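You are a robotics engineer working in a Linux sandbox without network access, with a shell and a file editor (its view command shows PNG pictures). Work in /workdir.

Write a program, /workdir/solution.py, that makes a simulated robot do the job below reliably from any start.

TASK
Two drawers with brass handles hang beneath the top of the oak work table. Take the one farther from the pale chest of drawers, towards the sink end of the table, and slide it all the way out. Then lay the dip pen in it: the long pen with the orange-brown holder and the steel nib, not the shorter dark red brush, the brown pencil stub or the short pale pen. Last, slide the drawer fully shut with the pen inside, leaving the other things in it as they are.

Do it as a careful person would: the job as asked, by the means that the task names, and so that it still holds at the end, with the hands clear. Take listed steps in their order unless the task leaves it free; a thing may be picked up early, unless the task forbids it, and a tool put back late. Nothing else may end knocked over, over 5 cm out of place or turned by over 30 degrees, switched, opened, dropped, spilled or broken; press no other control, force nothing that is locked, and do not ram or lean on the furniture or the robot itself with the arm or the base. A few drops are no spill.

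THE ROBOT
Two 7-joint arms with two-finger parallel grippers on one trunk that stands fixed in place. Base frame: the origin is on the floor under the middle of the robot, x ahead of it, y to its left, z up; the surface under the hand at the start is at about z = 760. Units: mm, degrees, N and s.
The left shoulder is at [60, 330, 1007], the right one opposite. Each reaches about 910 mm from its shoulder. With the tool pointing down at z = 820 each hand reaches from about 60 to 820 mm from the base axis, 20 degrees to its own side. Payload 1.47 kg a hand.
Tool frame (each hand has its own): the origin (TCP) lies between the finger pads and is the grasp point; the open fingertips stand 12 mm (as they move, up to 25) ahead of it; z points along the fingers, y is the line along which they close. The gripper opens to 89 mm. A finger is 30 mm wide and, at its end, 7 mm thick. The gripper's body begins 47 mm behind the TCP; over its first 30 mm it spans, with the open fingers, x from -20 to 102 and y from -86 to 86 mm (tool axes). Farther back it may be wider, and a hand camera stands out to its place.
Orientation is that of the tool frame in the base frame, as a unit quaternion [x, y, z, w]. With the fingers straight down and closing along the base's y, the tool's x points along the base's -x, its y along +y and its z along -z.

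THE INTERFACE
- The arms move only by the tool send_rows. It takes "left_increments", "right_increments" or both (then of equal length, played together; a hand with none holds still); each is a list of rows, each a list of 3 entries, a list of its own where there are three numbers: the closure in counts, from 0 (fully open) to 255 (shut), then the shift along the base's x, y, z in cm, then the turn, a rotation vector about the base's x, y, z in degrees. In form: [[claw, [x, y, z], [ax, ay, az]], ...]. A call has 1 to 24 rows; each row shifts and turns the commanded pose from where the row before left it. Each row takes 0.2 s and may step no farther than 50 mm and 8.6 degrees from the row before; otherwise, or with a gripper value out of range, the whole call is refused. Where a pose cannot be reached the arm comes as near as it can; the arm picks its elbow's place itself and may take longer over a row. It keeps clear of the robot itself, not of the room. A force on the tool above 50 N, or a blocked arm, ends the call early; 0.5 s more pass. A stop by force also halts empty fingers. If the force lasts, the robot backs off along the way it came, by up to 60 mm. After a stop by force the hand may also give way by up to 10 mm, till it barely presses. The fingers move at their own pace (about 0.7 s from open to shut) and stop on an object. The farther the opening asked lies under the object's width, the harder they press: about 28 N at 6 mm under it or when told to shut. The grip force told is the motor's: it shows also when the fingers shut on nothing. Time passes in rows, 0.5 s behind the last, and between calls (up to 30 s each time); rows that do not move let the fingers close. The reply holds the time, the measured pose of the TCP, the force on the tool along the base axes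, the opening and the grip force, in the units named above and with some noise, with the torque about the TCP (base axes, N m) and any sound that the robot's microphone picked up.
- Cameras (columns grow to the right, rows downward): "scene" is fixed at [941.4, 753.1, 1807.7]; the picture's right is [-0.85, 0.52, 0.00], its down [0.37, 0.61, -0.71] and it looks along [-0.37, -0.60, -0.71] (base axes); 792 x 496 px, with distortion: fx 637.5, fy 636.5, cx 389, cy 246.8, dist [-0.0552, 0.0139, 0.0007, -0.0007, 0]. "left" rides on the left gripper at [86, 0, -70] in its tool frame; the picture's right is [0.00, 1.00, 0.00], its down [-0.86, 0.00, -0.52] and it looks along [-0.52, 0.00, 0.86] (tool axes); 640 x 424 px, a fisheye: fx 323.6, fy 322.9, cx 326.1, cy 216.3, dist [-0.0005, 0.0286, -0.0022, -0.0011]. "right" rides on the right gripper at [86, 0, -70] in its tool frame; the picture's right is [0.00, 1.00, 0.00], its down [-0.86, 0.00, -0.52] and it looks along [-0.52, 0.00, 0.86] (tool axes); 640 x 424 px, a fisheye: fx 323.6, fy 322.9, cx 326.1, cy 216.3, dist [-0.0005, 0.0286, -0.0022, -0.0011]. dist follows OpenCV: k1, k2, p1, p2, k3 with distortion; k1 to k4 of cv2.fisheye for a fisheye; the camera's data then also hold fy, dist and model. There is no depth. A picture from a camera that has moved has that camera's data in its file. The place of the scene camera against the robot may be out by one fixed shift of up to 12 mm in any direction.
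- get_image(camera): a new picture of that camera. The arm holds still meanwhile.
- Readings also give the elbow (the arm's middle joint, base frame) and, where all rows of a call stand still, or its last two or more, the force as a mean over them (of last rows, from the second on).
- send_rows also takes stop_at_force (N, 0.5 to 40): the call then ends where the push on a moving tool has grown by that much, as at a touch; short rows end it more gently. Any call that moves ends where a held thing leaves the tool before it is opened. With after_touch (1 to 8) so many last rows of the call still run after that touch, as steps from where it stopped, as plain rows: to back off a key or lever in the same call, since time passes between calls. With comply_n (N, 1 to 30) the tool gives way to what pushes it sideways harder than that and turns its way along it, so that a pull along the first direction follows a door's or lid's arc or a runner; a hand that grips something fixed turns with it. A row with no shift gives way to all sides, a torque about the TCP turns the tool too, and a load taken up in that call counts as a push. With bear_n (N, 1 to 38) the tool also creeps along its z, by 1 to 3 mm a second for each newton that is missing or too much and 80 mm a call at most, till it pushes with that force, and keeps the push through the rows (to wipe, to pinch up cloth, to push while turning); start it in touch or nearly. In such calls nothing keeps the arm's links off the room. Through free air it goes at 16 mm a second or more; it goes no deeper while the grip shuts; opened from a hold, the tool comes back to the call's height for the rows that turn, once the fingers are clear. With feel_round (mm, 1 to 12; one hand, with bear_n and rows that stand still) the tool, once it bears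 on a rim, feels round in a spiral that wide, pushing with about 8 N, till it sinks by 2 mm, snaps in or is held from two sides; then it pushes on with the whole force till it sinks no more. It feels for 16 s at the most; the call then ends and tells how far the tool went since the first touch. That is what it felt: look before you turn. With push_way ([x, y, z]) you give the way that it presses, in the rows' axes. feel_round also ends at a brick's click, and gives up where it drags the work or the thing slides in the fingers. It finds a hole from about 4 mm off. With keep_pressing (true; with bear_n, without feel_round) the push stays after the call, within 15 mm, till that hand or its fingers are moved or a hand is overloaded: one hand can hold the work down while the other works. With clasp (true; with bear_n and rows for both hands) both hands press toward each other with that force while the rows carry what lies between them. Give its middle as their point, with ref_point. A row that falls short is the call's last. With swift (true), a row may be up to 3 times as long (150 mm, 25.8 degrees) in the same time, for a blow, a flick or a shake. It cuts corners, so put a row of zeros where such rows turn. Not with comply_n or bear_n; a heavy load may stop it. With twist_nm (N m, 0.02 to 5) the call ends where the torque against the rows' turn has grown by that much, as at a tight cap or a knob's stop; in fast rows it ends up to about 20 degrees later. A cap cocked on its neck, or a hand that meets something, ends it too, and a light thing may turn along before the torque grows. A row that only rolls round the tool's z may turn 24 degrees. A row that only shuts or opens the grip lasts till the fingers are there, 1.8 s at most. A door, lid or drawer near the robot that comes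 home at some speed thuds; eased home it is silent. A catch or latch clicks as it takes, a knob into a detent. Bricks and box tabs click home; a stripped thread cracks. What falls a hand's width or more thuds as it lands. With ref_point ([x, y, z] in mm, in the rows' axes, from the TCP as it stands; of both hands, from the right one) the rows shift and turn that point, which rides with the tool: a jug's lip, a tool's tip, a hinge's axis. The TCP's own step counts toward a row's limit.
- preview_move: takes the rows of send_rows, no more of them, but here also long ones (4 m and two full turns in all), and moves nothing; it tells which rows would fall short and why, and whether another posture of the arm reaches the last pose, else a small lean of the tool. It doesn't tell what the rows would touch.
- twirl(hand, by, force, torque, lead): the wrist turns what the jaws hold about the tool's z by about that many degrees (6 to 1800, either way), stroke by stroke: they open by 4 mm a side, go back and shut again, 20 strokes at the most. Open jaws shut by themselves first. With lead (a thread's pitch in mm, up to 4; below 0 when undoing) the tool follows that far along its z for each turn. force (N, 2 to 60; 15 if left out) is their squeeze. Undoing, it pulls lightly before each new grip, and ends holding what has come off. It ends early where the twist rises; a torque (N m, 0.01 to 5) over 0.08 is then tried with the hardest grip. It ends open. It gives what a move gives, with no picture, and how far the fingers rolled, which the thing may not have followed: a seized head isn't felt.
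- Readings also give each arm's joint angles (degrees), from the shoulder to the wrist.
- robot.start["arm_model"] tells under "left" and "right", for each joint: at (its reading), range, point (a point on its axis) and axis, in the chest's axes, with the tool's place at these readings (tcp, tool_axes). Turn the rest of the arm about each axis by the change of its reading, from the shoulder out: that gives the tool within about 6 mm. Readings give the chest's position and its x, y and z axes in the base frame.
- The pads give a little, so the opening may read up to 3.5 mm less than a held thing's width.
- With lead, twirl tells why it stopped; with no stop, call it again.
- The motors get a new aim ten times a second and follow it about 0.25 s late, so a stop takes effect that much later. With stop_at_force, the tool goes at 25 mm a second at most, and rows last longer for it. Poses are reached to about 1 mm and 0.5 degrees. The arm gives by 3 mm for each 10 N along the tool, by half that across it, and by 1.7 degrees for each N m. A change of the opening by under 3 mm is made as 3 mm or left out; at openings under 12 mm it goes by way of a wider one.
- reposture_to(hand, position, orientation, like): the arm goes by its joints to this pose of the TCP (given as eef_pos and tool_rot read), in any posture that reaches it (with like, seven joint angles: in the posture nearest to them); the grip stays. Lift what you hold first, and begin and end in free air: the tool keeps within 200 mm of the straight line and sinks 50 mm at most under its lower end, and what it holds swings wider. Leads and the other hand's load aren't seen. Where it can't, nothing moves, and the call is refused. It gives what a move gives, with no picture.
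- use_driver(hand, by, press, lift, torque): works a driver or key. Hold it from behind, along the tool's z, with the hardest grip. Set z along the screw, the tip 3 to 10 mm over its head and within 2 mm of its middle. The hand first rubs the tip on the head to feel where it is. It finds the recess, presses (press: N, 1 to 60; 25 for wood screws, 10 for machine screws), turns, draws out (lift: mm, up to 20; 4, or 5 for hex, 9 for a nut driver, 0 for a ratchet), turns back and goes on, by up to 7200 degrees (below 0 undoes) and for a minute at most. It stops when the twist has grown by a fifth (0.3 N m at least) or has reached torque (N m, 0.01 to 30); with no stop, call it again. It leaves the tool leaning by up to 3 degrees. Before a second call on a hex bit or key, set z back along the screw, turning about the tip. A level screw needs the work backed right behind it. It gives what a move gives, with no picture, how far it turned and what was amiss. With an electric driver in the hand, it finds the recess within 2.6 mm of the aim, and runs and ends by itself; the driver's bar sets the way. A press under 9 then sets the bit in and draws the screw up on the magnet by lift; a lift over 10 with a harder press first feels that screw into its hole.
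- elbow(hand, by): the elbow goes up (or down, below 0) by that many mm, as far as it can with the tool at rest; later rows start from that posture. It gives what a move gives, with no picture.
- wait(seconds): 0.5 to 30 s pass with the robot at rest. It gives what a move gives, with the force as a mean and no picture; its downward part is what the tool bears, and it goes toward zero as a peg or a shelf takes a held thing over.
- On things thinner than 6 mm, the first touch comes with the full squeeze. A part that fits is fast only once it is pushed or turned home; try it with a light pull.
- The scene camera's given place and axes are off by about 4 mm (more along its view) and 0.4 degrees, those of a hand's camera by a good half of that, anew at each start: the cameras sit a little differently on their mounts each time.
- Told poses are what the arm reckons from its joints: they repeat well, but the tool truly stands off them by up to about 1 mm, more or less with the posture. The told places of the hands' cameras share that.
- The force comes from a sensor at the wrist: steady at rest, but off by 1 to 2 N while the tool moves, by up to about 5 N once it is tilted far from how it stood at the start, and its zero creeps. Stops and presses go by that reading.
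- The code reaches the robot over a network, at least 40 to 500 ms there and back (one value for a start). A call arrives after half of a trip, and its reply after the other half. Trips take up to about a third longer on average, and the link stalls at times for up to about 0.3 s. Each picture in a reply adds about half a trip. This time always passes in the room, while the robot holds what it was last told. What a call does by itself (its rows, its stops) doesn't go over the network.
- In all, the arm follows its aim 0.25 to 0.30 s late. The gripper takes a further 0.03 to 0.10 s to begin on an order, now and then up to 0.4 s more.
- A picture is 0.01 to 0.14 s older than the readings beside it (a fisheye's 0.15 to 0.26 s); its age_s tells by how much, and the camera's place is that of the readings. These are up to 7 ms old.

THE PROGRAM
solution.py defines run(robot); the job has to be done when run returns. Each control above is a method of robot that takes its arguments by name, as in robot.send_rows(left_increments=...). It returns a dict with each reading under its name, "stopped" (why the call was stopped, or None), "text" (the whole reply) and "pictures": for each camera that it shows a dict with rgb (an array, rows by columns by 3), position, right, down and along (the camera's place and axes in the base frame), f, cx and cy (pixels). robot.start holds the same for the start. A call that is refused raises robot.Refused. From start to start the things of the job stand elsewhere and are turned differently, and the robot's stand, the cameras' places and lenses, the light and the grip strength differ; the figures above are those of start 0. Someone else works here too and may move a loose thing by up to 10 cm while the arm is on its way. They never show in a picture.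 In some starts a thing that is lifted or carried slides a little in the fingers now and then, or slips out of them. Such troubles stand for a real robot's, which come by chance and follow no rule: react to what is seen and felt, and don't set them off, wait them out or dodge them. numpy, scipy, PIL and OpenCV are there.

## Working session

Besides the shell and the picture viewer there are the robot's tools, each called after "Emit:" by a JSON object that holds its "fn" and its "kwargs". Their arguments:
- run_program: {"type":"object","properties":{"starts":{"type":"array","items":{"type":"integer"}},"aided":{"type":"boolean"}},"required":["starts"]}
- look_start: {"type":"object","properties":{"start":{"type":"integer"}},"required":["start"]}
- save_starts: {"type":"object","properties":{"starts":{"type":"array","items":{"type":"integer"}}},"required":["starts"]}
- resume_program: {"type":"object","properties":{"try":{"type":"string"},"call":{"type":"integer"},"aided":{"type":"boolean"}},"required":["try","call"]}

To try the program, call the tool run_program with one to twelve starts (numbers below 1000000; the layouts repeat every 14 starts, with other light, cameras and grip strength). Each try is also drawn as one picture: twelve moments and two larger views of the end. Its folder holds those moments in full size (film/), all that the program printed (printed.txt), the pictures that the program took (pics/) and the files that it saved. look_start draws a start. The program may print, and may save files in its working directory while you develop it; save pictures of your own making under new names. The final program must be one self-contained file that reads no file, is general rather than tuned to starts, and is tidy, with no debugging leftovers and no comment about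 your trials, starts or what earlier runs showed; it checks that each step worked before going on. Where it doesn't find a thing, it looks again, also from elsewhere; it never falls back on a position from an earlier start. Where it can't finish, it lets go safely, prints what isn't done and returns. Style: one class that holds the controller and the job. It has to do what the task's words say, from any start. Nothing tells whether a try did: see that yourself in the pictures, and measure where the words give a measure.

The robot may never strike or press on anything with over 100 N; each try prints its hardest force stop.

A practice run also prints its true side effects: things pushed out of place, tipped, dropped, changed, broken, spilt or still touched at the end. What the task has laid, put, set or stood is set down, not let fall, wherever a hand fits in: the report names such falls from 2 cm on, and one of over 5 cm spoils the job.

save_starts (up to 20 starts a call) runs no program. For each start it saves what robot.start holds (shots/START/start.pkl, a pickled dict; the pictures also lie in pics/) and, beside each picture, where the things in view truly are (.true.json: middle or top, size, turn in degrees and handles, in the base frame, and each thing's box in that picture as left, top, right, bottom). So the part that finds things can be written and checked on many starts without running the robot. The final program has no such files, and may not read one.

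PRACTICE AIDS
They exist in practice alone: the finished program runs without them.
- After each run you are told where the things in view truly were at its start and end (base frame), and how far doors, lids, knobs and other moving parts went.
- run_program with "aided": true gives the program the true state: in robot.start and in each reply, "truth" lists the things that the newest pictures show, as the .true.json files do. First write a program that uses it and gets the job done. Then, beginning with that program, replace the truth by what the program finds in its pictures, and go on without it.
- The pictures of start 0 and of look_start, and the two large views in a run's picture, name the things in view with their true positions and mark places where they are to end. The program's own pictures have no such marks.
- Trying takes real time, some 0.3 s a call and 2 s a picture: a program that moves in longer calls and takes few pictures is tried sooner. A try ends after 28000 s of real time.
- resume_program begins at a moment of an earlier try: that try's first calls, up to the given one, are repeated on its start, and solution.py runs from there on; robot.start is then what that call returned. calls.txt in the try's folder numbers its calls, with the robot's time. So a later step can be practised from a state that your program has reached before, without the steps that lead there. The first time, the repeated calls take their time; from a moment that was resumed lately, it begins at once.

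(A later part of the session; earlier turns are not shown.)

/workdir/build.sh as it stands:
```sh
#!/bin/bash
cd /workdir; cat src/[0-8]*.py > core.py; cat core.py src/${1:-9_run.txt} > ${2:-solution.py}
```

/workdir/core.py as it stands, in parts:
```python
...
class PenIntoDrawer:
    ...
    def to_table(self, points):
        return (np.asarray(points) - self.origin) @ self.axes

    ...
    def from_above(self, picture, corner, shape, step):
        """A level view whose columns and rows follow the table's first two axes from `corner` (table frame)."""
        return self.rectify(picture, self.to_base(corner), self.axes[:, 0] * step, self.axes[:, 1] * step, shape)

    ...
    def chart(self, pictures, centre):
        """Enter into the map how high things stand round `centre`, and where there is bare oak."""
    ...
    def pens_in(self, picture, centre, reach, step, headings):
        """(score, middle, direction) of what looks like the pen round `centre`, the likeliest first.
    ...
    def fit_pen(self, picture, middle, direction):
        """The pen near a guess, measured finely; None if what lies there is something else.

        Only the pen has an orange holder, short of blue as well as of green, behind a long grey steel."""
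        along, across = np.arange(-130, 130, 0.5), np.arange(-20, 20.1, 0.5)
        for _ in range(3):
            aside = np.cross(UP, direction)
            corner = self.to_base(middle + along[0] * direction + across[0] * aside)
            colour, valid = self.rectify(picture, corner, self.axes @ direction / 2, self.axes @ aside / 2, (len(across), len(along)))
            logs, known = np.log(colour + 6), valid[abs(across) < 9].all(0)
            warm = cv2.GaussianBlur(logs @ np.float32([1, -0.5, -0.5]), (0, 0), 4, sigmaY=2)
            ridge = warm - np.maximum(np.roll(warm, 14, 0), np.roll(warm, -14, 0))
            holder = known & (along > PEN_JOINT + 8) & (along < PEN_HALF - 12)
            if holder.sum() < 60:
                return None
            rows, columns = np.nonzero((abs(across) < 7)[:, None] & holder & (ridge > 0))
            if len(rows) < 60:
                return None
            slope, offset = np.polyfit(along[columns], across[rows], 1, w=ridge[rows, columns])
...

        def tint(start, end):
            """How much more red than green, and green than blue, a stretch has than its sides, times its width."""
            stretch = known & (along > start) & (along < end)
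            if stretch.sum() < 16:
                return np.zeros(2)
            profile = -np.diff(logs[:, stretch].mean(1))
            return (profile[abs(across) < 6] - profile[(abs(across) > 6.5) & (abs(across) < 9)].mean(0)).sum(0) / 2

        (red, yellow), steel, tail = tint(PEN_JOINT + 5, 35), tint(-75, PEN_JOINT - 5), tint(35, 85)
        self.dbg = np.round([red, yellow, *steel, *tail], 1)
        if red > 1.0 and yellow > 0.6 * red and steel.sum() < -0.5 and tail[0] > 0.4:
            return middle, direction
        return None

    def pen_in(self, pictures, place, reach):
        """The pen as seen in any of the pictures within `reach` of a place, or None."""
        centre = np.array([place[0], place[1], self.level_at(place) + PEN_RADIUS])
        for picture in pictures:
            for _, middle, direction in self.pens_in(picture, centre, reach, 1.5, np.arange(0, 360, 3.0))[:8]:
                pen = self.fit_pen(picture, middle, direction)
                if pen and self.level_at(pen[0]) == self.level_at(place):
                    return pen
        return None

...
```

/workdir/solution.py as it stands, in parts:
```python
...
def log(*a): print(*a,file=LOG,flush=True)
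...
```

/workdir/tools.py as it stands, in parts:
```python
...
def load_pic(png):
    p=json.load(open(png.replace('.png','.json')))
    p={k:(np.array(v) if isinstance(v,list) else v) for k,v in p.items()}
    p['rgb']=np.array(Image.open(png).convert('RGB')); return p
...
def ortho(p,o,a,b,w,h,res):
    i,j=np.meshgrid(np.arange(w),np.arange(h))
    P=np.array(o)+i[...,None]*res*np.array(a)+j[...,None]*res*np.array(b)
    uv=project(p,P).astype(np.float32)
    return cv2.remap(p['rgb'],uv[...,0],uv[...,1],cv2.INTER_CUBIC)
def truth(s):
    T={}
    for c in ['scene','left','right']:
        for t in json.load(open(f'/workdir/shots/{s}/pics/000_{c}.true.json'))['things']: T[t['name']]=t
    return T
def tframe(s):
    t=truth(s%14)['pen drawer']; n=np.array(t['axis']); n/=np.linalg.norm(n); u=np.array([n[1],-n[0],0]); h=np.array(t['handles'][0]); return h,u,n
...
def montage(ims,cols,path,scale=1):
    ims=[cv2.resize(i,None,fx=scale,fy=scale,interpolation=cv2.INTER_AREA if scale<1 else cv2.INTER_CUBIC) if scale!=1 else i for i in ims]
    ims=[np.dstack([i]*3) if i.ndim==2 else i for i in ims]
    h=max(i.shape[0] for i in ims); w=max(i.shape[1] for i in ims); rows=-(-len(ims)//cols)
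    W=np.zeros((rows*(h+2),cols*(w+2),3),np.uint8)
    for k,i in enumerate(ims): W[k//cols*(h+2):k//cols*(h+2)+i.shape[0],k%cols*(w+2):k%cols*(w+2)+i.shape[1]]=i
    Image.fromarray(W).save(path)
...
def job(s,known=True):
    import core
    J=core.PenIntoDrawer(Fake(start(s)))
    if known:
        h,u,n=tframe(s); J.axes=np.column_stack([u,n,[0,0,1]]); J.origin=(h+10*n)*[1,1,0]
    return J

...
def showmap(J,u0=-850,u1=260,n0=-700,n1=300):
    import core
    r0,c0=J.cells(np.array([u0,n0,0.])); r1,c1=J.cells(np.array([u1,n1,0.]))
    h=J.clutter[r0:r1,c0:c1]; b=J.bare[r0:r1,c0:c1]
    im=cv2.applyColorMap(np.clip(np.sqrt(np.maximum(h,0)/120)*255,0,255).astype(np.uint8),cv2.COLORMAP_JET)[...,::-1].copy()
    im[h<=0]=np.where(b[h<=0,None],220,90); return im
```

```bash
cd /workdir && grep -vE "^\S+ (move|shift|grip|go) " runs/006_start0/log.txt | cut -c1-230 | head -48
```

```text
4.5 table_edge (((dict,dict),(dict,dict)))  -> (-1.0,-484.0)  cpu 1.4
4.5 find_table ()  -> None ORIGIN [343.2, -341.2, -0.0] [-0.7091  0.7051  0.    ] [350.3, -348.3, 681.0] 0.0  cpu 2.1
22.6 go_to_best   -> (left,0.0)  cpu 4.1
25.8 crossing ((dict,dict),[[543.8, -10.0, 689.0], [554.3, -10.0, 686.9]])  -> ([541.1, -50.4, 668.5],1.4)  cpu 0.0
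25.8 find_handle ()  -> None ORIGIN [753.4, 14.0, 0.0] [-0.7091  0.7051  0.    ] [760.5, 6.9, 681.0] 0.0  cpu 4.2
38.7 go_to_best   -> (left,0.0)  cpu 2.2
43.9 measure_bar (left,[0.0, -10.0, 681.0],arr)  -> [8.8, 7.2, 680.8] [-0.0, 63.8, 672.8] [-0.4, -0.7, -0.2] 46.0 [6.0, 67.0, 10.0, 91.0, 140.0, 58.0, -83.0]  cpu 0.5
52.1 take_bar (left,arr,[0.0, -10.0, 680.8])  -> True [0.2, -5.9, 681.1] [-0.6, 0.0, -0.4] 9.6 [9.0, 72.0, 10.0, 77.0, 140.0, 51.0, -78.0]  cpu 0.0
70.6 slide (left,320.0,8)  -> True [0.8, 314.8, 681.2] [-1.3, -0.1, 0.7] 9.6 [-15.0, 53.0, -2.0, 131.0, 120.0, 85.0, -93.0] stopped in row 20 (left hand): the force on the tool changed cpu 0.0
77.8 measure_bar (left,[0.0, 310.7, 680.8],arr)  -> [-0.8, 309.5, 680.5] [-0.5, 385.5, 672.6] [-0.5, -0.6, -0.4] 46.0 [-20.0, 55.0, -8.0, 135.0, 110.0, 90.0, -96.0]  cpu 0.6
80.2 work_drawer (320.0)  -> left ORIGIN [747.3, 32.4, 0.0] [-0.7091  0.7051  0.    ] [754.4, 25.3, 680.8] 319.5194201106635  cpu 3.4
88.0 go_to_best   -> (left,1.5)  cpu 2.6
94.3 chart ((dict,dict,dict),[0.0, 134.8, 646.0])  -> None  cpu 5.1
112.5 go_to_best   -> (right,1.5)  cpu 2.9
117.4 chart ((dict,dict,dict),[-549.9, -300.0, 760.0])  -> None  cpu 5.1
117.4 pens_in (dict,[-549.9, -300.0, 763.5],400,1.5)  -> ((55,[-586.0, -216.0]),(49,[-496.0, -267.0]),(30,[-528.0, -217.0]),(19,[-558.0, -289.0]))  cpu 4.2
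117.4 fit_pen (dict,[-585.9, -216.0, 763.5],[1.0, 0.0, 0.0])  -> None [4.1 1.9 0.3 0.3 4.7 2.5]  cpu 0.0
117.4 fit_pen (dict,[-496.0, -266.7, 763.5],[-0.95, -0.31, 0.0])  -> None [2.7 5.  0.2 0.9 1.8 2.4]  cpu 0.0
117.4 fit_pen (dict,[-527.5, -217.1, 763.5],[-1.0, 0.05, 0.0])  -> None [4.7 2.4 0.  0.  4.  1.9]  cpu 0.0
117.4 fit_pen (dict,[-558.3, -288.6, 763.5],[0.95, 0.31, 0.0])  -> None [ 1.8  2.4 -0.  -0.1  2.6  5. ]  cpu 0.0
117.4 fit_pen (dict,[-738.9, -186.0, 763.5],[1.0, 0.0, 0.0])  -> None [1.8 6.9 0.2 0.3 1.  4.4]  cpu 0.0
117.4 fit_pen (dict,[-698.4, -186.0, 763.5],[-1.0, 0.0, 0.0])  -> ([-695.9, -187.3, 763.5],[-1.0, 0.02, 0.0]) [ 1.7  6.8 -0.3 -0.3  1.2  4.5]  cpu 0.0
131.1 go_to_best   -> (right,0.6)  cpu 1.7
136.9 chart ((dict,dict,dict),[-695.9, -187.3, 760.0])  -> None  cpu 6.5
136.9 pens_in (dict,[-695.9, -187.3, 763.5],200,1.5)  -> ((20,[-612.0, -216.0]),(16,[-552.0, -289.0]),(15,[-694.0, -187.0]),(14,[-742.0, -187.0]))  cpu 1.7
136.9 fit_pen (dict,[-611.8, -215.9, 763.5],[1.0, 0.05, 0.0])  -> None [2.9 1.  0.1 0.  2.7 0.9]  cpu 0.0
136.9 fit_pen (dict,[-552.5, -288.9, 763.5],[0.95, 0.31, 0.0])  -> None [ 1.5  0.9 -0.  -0.1  2.2  2.7]  cpu 0.0
136.9 fit_pen (dict,[-694.4, -187.3, 763.5],[-1.0, 0.0, 0.0])  -> None [ 1.4  4.6 -0.1 -0.1  0.7  2.4]  cpu 0.0
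136.9 fit_pen (dict,[-742.4, -187.3, 763.5],[1.0, 0.0, 0.0])  -> None [1.4 4.5 0.2 0.3 0.8 2.7]  cpu 0.0
136.9 fit_pen (dict,[-856.2, -326.1, 763.5],[0.91, -0.41, 0.0])  -> None [ 0.1  0.2 -0.7 -1.2  0.5  0.7]  cpu 0.0
136.9 fit_pen (dict,[-801.4, -351.7, 763.5],[0.95, -0.31, 0.0])  -> None [0.7 0.9 0.  0.  0.2 0.2]  cpu 0.0
136.9 pens_in (dict,[-695.9, -187.3, 763.5],200,1.5)  -> ((34,[-594.0, -216.0]),(16,[-553.0, -291.0]),(13,[-693.0, -187.0]),(12,[-744.0, -187.0]))  cpu 1.4
136.9 fit_pen (dict,[-593.9, -215.8, 763.5],[1.0, 0.0, 0.0])  -> None [ 2.4  0.2  0.1 -0.   2.3  0.3]  cpu 0.0
136.9 fit_pen (dict,[-553.4, -290.8, 763.5],[0.95, 0.31, 0.0])  -> None [ 1.5  0.7 -0.  -0.1  2.   1.6]  cpu 0.0
136.9 fit_pen (dict,[-692.9, -187.3, 763.5],[-1.0, 0.0, 0.0])  -> None [ 1.1  3.2  0.  -0.   0.5  1.6]  cpu 0.0
136.9 fit_pen (dict,[-743.9, -187.3, 763.5],[1.0, 0.0, 0.0])  -> None [1.  3.  0.2 0.3 0.7 2. ]  cpu 0.0
136.9 fit_pen (dict,[-659.8, -216.9, 763.5],[1.0, 0.05, 0.0])  -> None [0.1 0.  0.1 0.  1.9 0.2]  cpu 0.0
136.9 pens_in (dict,[-695.9, -187.3, 763.5],200,1.5)  -> ((43,[-580.0, -216.0]),(43,[-494.0, -270.0]),(35,[-538.0, -216.0]),(17,[-553.0, -291.0]))  cpu 1.3
136.9 fit_pen (dict,[-580.4, -215.8, 763.5],[1.0, 0.0, 0.0])  -> None [ 3.   0.5  0.1 -0.   2.2  0.5]  cpu 0.0
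136.9 fit_pen (dict,[-494.0, -269.9, 763.5],[-0.95, -0.31, 0.0])  -> ([-490.4, -269.7, 763.5],[-0.95, -0.31, 0.0]) [ 2.4  2.7 -0.7 -0.8  1.6  1. ]  cpu 0.0
136.9 find_pen (())  -> ([-490.4, -269.7, 763.5],[-0.95, -0.31, 0.0])  cpu 25.4
155.2 go_to_best   -> (right,1.3)  cpu 4.2
155.2 plan_transfer (([-490.4, -269.7, 763.5],[-0.95, -0.31, 0.0]),(42))  -> (right,([10.0, -0.0, 21.5],[0.0, 0.0, -1.0],[-1.0, 0.0, 0.0]),([-60.0, 136.0, 649.5],[-1.0, -0.0, -0.0]),820.0)  cpu 5.4
158.6 fit_pen (dict,[-490.4, -269.7, 763.5],[-0.95, -0.31, 0.0])  -> None [2.8 6.4 0.8 3.7 2.  3. ]  cpu 0.0
158.6 pick_up   -> False [-500.1, -273.1, 900.2] [0.0, 0.1, -0.1] 45.6 [-48.0, 24.0, 33.0, 101.0, -15.0, 60.0, -73.0]  cpu 0.1
168.1 go_to_best   -> (right,1.5)  cpu 2.6
174.5 chart ((dict,dict,dict),[-500.1, -273.1, 760.0])  -> None  cpu 4.5
174.5 pens_in (dict,[-500.1, -273.1, 763.5],400,1.5)  -> ((54,[-545.0, -215.0]),(48,[-499.0, -268.0]),(36,[-601.0, -215.0]),(19,[-565.0, -291.0]))  cpu 4.1
```

```bash
cd /workdir && python3 - <<'E'
from tools import *
print(tframe(0))
t=truth(0)['dip pen']; a=np.radians(t['yaw']); d=np.array([np.cos(a),np.sin(a),0]); e=np.cross([0,0,1],d)
fs=sorted(glob.glob('runs/006_start0/pics/*right.png'))
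print([f[-13:-10] for f in fs[:14]])
ims=[ortho(load_pic(f),np.array([*t['centre'][:2],763.5])-120*d-20*e,d,e,800,133,0.3) for f in fs[2:14]]
montage(ims,2,'/tmp/a.png')
E
```

```text
(array([750.,  28., 681.]), array([0.70710678, 0.70710678, 0.        ]), array([-0.70710678,  0.70710678,  0.        ]))
['000', '006', '086', '089', '093', '098', '101', '105', '112', '121', '125', '128', '135', '144']
```

View /tmp/a.png

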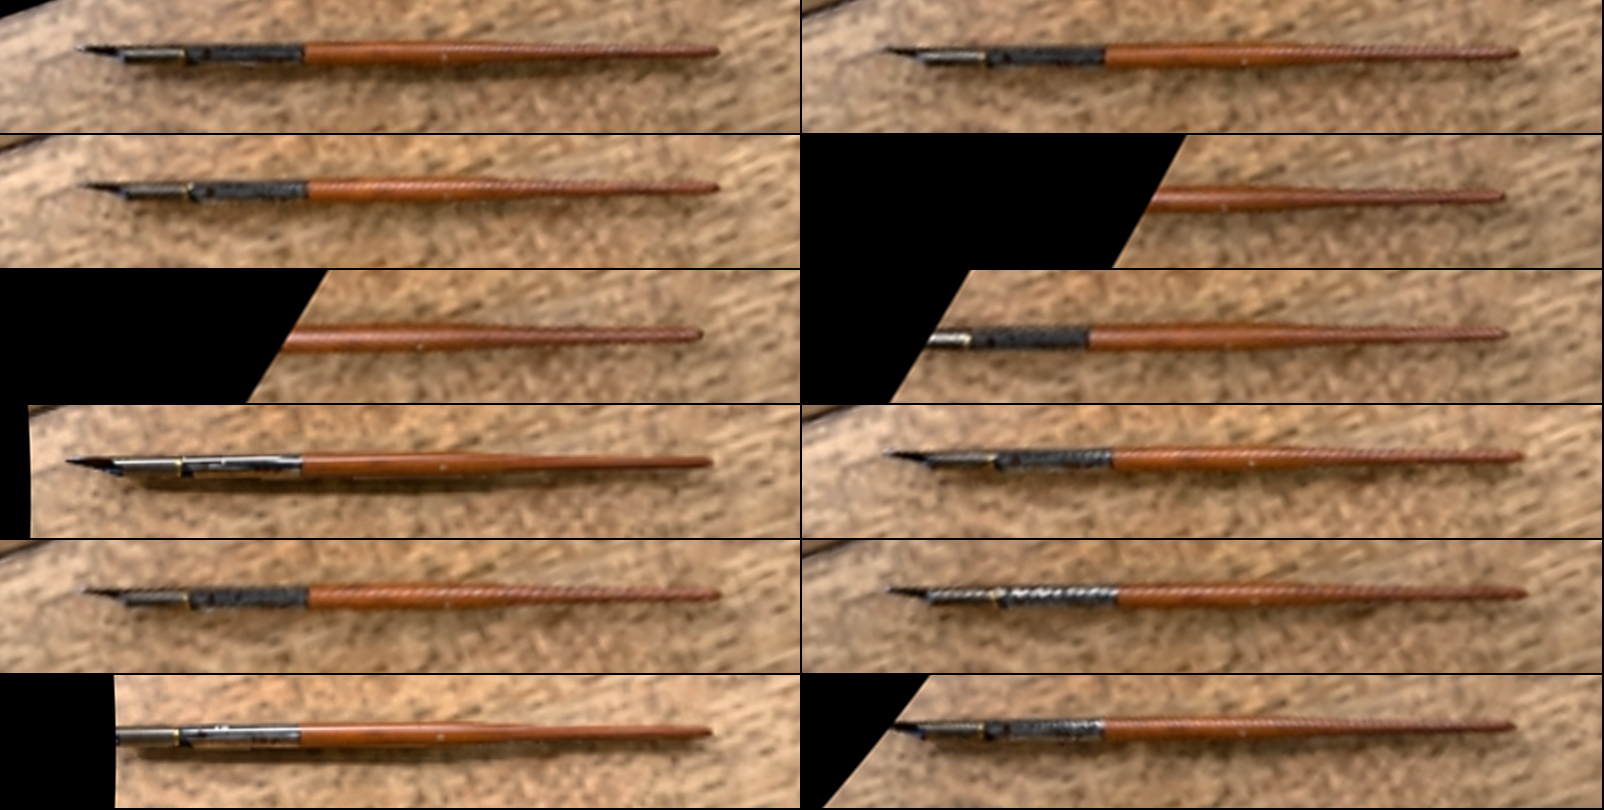

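```bash
cd /workdir && cat > feat.py <<'E'
from tools import *
import sys
segs=[(-76,-62),(-55,-32),(-22,5),(5,35),(35,60),(60,88),(104,120)]
def desc(p,c,d):
    e=np.cross([0,0,1],d); im=ortho(p,np.array([c[0],c[1],c[2]])-130*d-20*e,d,e,520,81,0.5).astype(float)
    al=np.arange(-130,130,.5); ac=np.arange(-20,20.1,.5)
    if (im[:,100:440].sum(2)==0).mean()>0.01: return None,im
    prof=np.log(im[:,220:330].mean(1)+6); w=prof@[1,-.5,-.5]-0.3*prof.mean(1); k=np.argmax(np.convolve(w,np.ones(7),'same')*(abs(ac)<5)); ac=ac-ac[k]
    out=[]
    for a,b in segs:
        m=(al>a)&(al<b); core=np.log(im[abs(ac)<=1][:,m].mean((0,1))+6); bg=np.log(np.median(im[(abs(ac)>8)&(abs(ac)<16)][:,m],(0,1))+6); D=core-bg
        out.append('%3d %3d %4d'%(100*(D[0]-D[1]),100*(D[1]-D[2]),100*D.mean()))
    return ' |'.join(out),im
ims=[]
for s,fs in [(0,sorted(glob.glob('runs/006_start0/pics/*right.png'))[2:14:2]),(4,sorted(glob.glob('runs/005_start4/pics/0[6-9]*right.png'))[::2]),(8,sorted(glob.glob('runs/005_start8/pics/*right.png'))[-8::3])]+[(s,[f'shots/{s}/pics/000_right.png']) for s in (2,10,13,16)]:
    T=truth(s)
    for name in ['dip pen','fine red brush','quill pen']:
        if name not in T: continue
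        for f in fs[:: 1 if name=='dip pen' else 3]:
            t=T[name]; a=np.radians(t['yaw']); d=np.array([np.cos(a),np.sin(a),0])
            r,im=desc(load_pic(f),t['centre'],d)
            if r: print('%2d'%s,name[:3],r)
            if r and name=='quill pen': ims.append(im.astype(np.uint8))
montage(ims,2,'/tmp/a.png')
E
python3 feat.py | sort -k2,2 -s
```

```text
 0 dip  14  40 -142 |  1   2 -110 | 42 108 -118 | 37  83 -107 | 27  57 -111 | 18  33  -88 | -1  -1   -2
 0 dip  -1   0   12 |  1  -1   14 | -2   2    8 | -7   2   19 |  0   6    4 | -2  -1   10 |  0  -1    0
 0 dip   0   9 -120 | 10  17 -110 | 40 102 -115 | 37  89 -109 | 31  57 -119 | 19  27  -92 |  0   0   -3
 0 dip  -1  -1   13 |  0  -1   12 | -1   1    8 | -5   0   18 |  1   5    3 | -1   0    6 |  0   0   -1
 0 dip   2  12 -120 |  5   1  -94 | 43 118 -124 | 37  83 -113 | 29  47 -122 | 24  44 -119 |  0   0   -3
 4 dip   3   0   -3 |  0   0   -1 |  1   0    4 | -1  -2   15 |  0  -2    8 |  0   0    1 |  0  -1    5
 4 dip  15  30   31 | -1 -10   24 |  0   0   11 | -1  -1   14 |  0  -2    8 |  0  -1    6 |  0  -2    5
 8 dip  -1  -9   37 | -1  -6   24 | -1  -5   35 |  0  -2   28 |  0  -1   11 | -1  -3   19 |  2   3  -11
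 8 dip  -2 -21   56 | -4 -13   43 |-15 -13   56 | -9 -12   52 | -3  -3   24 | -2  -6   27 |  2   3   -7
 8 dip -11  -4  -69 |-19 -21  -94 | 41  99  -76 | 42  93  -86 | 38  63  -83 | 27  33  -67 | -1  -1    3
 2 dip  -1  -5   26 |  3   2   22 | -5  -3   28 | -7  -6   34 | -3  -5   31 | -2  -4   23 |  2   1   -6
10 dip   4  18   20 | 13  21   43 |-28 -25   54 |-35 -33   73 |-17 -13   52 |-11  -6   38 |  6  28  101
13 dip  -1  -5   14 |  0  -5   22 | -6  -5   13 | -5  -4   19 |  1   3    0 | -2 -12   16 | -3  -6    1
16 dip   0  -5   24 | -2  -3   22 | -1  -2   20 |  0  -2   17 | -2  -3   18 | -1  -3   15 | -1  -3    3
 0 fin  13  33 -128 | 34  41 -130 | 58  46 -167 | 54  41 -160 | 48  26 -121 |  6   8   10 | -1   0   -3
 4 fin  -2  -6   11 |  0  -2    7 |  3   0    1 |  2   1    2 |  1   2   -1 |  1   3    0 |  2   2   -8
 2 fin  -3  -2    8 |  0  -2    9 |  2   1    3 |  0   1    4 |  0   1    2 |  1   0    4 |  2   3   -7
10 fin  -3  -4    8 |  0  -2    6 |  3   1    2 |  2   0    3 |  1   0    3 |  1   0    1 |-21 -26 -313
13 fin  -4  -6   13 | -1  -4    9 |  3   0    3 |  1   0    7 |  1   2    2 |  1   1    4 |  2   3   -7
16 fin  -2  -3   12 | -1  -3   10 |  2   0    3 |  0   0    5 |  0   1    3 |  1   0    1 |  0   3  -10
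 0 qui  -4  -2    9 |  2   0   16 |  5   2    5 |  0  -2   12 | 23  39  160 | 15   5 -149 |  9   0  -60
 4 qui  -2   0    1 |  3   4   -5 |  6   3   -4 |  1   1    3 | -2  -9   20 | -2  -8    7 | -1   1   -1
```

View /tmp/a.png

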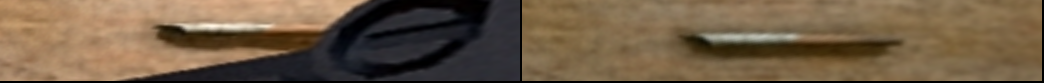

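```bash
cd /workdir && sed -i "s/k=np.argmax(np.convolve(w,np.ones(7),'same')\*(abs(ac)<5))/k=np.argmax(np.convolve(w,np.ones(7),'same')-99*(abs(ac)>5))/; s/fs\[:: 1 if name=='dip pen' else 3\]/fs[:: 1 if name=='dip pen' else 2]/" feat.py && python3 feat.py | sort -k2,2 -s
```

```text
 0 dip  14  40 -142 |  1   2 -110 | 42 108 -118 | 37  83 -107 | 27  57 -111 | 18  33  -88 | -1  -1   -2
 0 dip  10  33 -127 | -3  -4  -98 | 40  86  -97 | 34  76  -96 | 21  31  -79 | 12  18  -60 |  0  -1   -1
 0 dip   0   9 -120 | 10  17 -110 | 40 102 -115 | 37  89 -109 | 31  57 -119 | 19  27  -92 |  0   0   -3
 0 dip   7  24 -107 | -6  -8  -91 | 40  89  -94 | 34  67  -87 | 17  21  -61 | 10  12  -47 |  0   0   -6
 0 dip   2  12 -120 |  5   1  -94 | 43 118 -124 | 37  83 -113 | 29  47 -122 | 24  44 -119 |  0   0   -3
 4 dip -22 -32   20 |-14 -31   -9 | 41  81  -80 | 37  74  -68 | 34  55  -75 | 30  30  -68 | -1  -1    6
 4 dip -13 -13  -30 |-22 -36    7 | 41  74  -72 | 37  71  -68 | 31  38  -62 | 27  30  -72 | -1  -1    7
 8 dip  -8   3  -75 |-16 -18  -61 | 39  71  -68 | 41  82  -85 | 35  48  -79 | 29  40  -75 |  0  -1    3
 8 dip  -7  -1  -67 |-17 -18  -68 | 40  92  -77 | 41  85  -87 | 35  51  -79 | 24  28  -62 |  0   0    1
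 8 dip -11  -4  -69 |-19 -21  -94 | 41  99  -76 | 42  93  -86 | 38  63  -83 | 27  33  -67 | -1  -1    3
 2 dip  -2  -1  -44 |-10  -9  -21 | 28  32  -42 | 28  28  -50 | 24  19  -64 | 17   9  -52 |  1   0    1
10 dip -16 -24  -15 |-17 -20  -40 | 37  36  -57 | 40  40  -69 | 34  25  -71 | 24  16  -58 | -7  -6   20
13 dip  -5  -1  -26 |-11 -19  -15 | 24  27  -29 | 20  20  -24 | 10   4  -18 | 12   9  -26 |  2   8   -1
16 dip   0  10  -66 | -5  -5  -71 | 30  45  -63 | 26  32  -58 | 18  17  -56 | 15  12  -46 |  0   0   -5
 0 fin   8  18 -101 | 25  19 -106 | 83  41 -183 | 76  36 -175 | 59  31 -150 | 10   6  -59 |  1   0  -28
 4 fin   4  18  -88 | 13  11  -79 | 46  28 -141 | 58  40 -164 | 49  35 -143 |  9  10  -61 |  1   5  -38
 2 fin   2   3  -50 |  1 -15  -13 | 56   5  -83 | 51   2  -85 | 45  -1  -65 | 14   0  -32 |  1   1  -24
10 fin   7   8  -94 | 15  -3  -74 | 65  -5 -119 | 65  -7 -118 | 65 -13 -100 | 13  -4  -38 | -2  -2  -11
13 fin   0   7  -55 | 10 -15  -28 | 68   9  -94 | 65   6 -101 | 53   4  -88 | 15   5  -45 |  2   6  -37
16 fin  -1   0  -36 |  9  -9  -26 | 41  13  -77 | 39  11  -75 | 34   5  -57 |  5   0  -17 |  0   0  -17
 0 qui  -3  -3   -1 |  3  18  -71 | 12  49 -109 | 18  60 -109 |  6  17  -61 |  2   4   -8 |  1   4   -8
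 0 qui  -2  -2    0 |  2  17  -60 | 13  62 -125 | 19  72 -120 | 11  33  -83 |  1   3   -7 |  1   5   -7
 4 qui  -2  -3   -2 |  4  25  -65 |  8  64 -107 | 18  87 -116 |  6  29  -61 |  2   6   -9 |  2   7   -9
```

```bash
cd /workdir && python3 - <<'E'
s=open('src/50_pen.py').read()
i=s.index('        def tint(start, end):'); j=s.index('    def pen_in(')
s=s[:i]+'''        def tint(start, end):
            """Log colour of a stretch against the oak beside it; not a number where it is hidden."""
            stretch = colour[:, known & (along > start) & (along < end)]
            if stretch.shape[1] < 20:
                return np.full(3, np.nan)
            beside = np.median(stretch[(abs(across) > 8) & (abs(across) < 16)], (0, 1))
            return np.log((stretch[abs(across) <= 1].mean((0, 1)) + 6) / (beside + 6))

        tints = np.array([tint(*ends) for ends in ((-60, -32), (-22, 5), (5, 35), (35, 60), (60, 88))])
        red, yellow = -np.diff(tints).T
        self.dbg = (100 * np.r_[red, yellow[1:3], abs(tints[0]).max()]).round()
        faults = [red[1:] < [0.21, 0.19, 0.09, 0.06], yellow[1] + yellow[2] < 0.9 * (red[1] + red[2]),
                  red[0] > red[1] - 0.17, abs(tints[0]).max() < 0.15, np.isnan(red).sum() > 2, np.isnan(red[1:3]).all()]
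        return None if np.hstack(faults).any() else (middle, direction)

'''+s[j:]
s=s.replace('''        Only the pen has an orange holder, short of blue as well as of green, behind a long grey steel."""''','''        Only the pen has a long holder that is both redder and yellower than oak, behind a grey steel."""''')
s=s.replace('''            logs, known = np.log(colour + 6), valid[abs(across) < 9].all(0)
            warm = cv2.GaussianBlur(logs @ np.float32([1, -0.5, -0.5]), (0, 0), 4, sigmaY=2)''','''            known = valid[abs(across) < 9].all(0)
            warm = np.log(cv2.GaussianBlur(colour, (0, 0), 4, sigmaY=2) + 6) @ np.float32([1, -0.8, -0.2])''')
open('src/50_pen.py','w').write(s)
E
./build.sh 9_log.txt; cat > fit_test.py <<'E'
from tools import *
import core,sys
def load_chart(f):
    c=pickle.load(open(f,'rb')); s=int(f.split('start')[1].split('/')[0]); J=job(s%14)
    J.origin,J.axes,J.pulled=c['origin'],c['axes'],c['pulled']; return J,c,s
if __name__=='__main__':
  for f in sys.argv[1:]:
    J,c,s=load_chart(f); t=truth(s%14)['dip pen']; tp=J.to_table(t['centre'])
    for p in c['pictures'][::2]:
        for sc,m,d in J.pens_in(p,c['centre']+[0,0,3.5],400,1.5,np.arange(0,360,3.))[:8]:
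            J.dbg=None; r=J.fit_pen(p,m,d)
            if r or sc>0.3: print(f[-11:],'%.2f'%sc,(m-tp)[:2].round(),'OK' if r else '--',(r[0]-tp)[:2].round(1) if r else '',(np.degrees(np.arctan2(*(J.axes@r[1])[1::-1]))-t['yaw']).round(1) if r else '',J.dbg)
E
python3 fit_test.py runs/006_start0/chart{1,2,3,4}.pkl
```

```text
/chart1.pkl 0.31 [559. 432.] --   [ -2.  58.  57.  54.  60. -31. -29.   3.]
/chart1.pkl 0.34 [597. 436.] --   [-13.  74.  79.  75.  75. -29. -27. 121.]
/chart1.pkl 0.30 [557. 434.] --   [ -2.  70.  76.  74.  78. -31. -28.  11.]
/chart2.pkl 0.55 [-88.  55.] --   [  2.  77.  88. 100.  nan  34.  29.  28.]
/chart2.pkl 0.49 [2. 4.] OK [1.2 2.6] -0.2 [  2.  42.  38.  31.  24. 101.  82. 114.]
/chart2.pkl 0.30 [-29.  54.] OK [-29.   56.8] -18.5 [nan nan 98. 88. 74. nan 31. nan]
/chart2.pkl 0.17 [  97. -119.] OK [  94.9 -118.7] 161.8 [ 1. 28. 29. 34. 25. 28. 37. 38.]
/chart2.pkl 0.50 [-49.  56.] --   [-5. 77. 82. 87. 42. 19. 17. 49.]
/chart2.pkl 0.47 [-3.  1.] OK [0.8 2.1] -0.7 [-3. 39. 37. 33. 28. 76. 70. 96.]
/chart2.pkl 0.34 [-97.  56.] --   [-0. 57. 85. 83. 66. 14. 18. 24.]
/chart2.pkl 0.18 [  98. -119.] OK [  94.9 -119.4] 161.6 [ 1. 32. 40. 36. 31. 34. 49. 37.]
/chart3.pkl 0.43 [-82.  55.] --   [ 0. 65. 65. 52. 32.  5. -3. 20.]
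/chart3.pkl 0.43 [4. 1.] --   [-16.  27.  32.  30.  24.  17.  30. 127.]
/chart3.pkl 0.35 [-40.  55.] --   [-6. 38. 56. 69. 57.  2. -4. 45.]
/chart4.pkl 0.54 [-47.  56.] --   [-5. 80. 86. 88. 49. 23. 21. 54.]
/chart4.pkl 0.48 [-0.  3.] OK [-0.9  1.7] -0.6 [ -1.  41.  36.  29.  27. 100.  78.  89.]
/chart4.pkl 0.36 [-102.   56.] --   [ 1. 64. 87. 84. 72. 22. 18. 29.]
/chart4.pkl 0.18 [  97. -119.] OK [  94.2 -119.5] 161.9 [ 1. 32. 33. 37. 29. 35. 46. 37.]
/chart4.pkl 0.49 [-38.  55.] --   [-5. 68. 68. 71. 43. 13.  4. 48.]
/chart4.pkl 0.48 [-6. -0.] OK [-1.8  1.2] -1.0 [-4. 38. 36. 31. 27. 79. 61. 90.]
/chart4.pkl 0.43 [-90.  55.] --   [ 0. 59. 66. 71. 55.  5.  4. 25.]
/chart4.pkl 0.20 [ 109. -121.] OK [  94.2 -119.8] 161.5 [ 1. 33. 47. 48. 42. 38. 53. 38.]
```

```bash
cd /workdir && cat > map_test.py <<'E'
from fit_test import *
ims=[]
for f in sys.argv[1:]:
    J,c,s=load_chart(f); J.chart(c['pictures'],c['centre'])
    u,n=c['centre'][:2]; ims.append(cv2.resize(showmap(J,u-300,u+300,n-260,n+200),None,fx=2,fy=2,interpolation=cv2.INTER_NEAREST))
    col,v=J.from_above(c['pictures'][0],np.array([u-300,n-260,c['centre'][2]]),(460,600),1.0); ims.append((col*(0.5+0.5*v[...,None])).astype(np.uint8))
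montage(ims,4 if len(ims)>4 else 2,'/tmp/a.png',0.75 if len(ims)>4 else 1)
E
python3 map_test.py runs/006_start0/chart{1,2,3,4}.pkl
```

```text
(no output)
```

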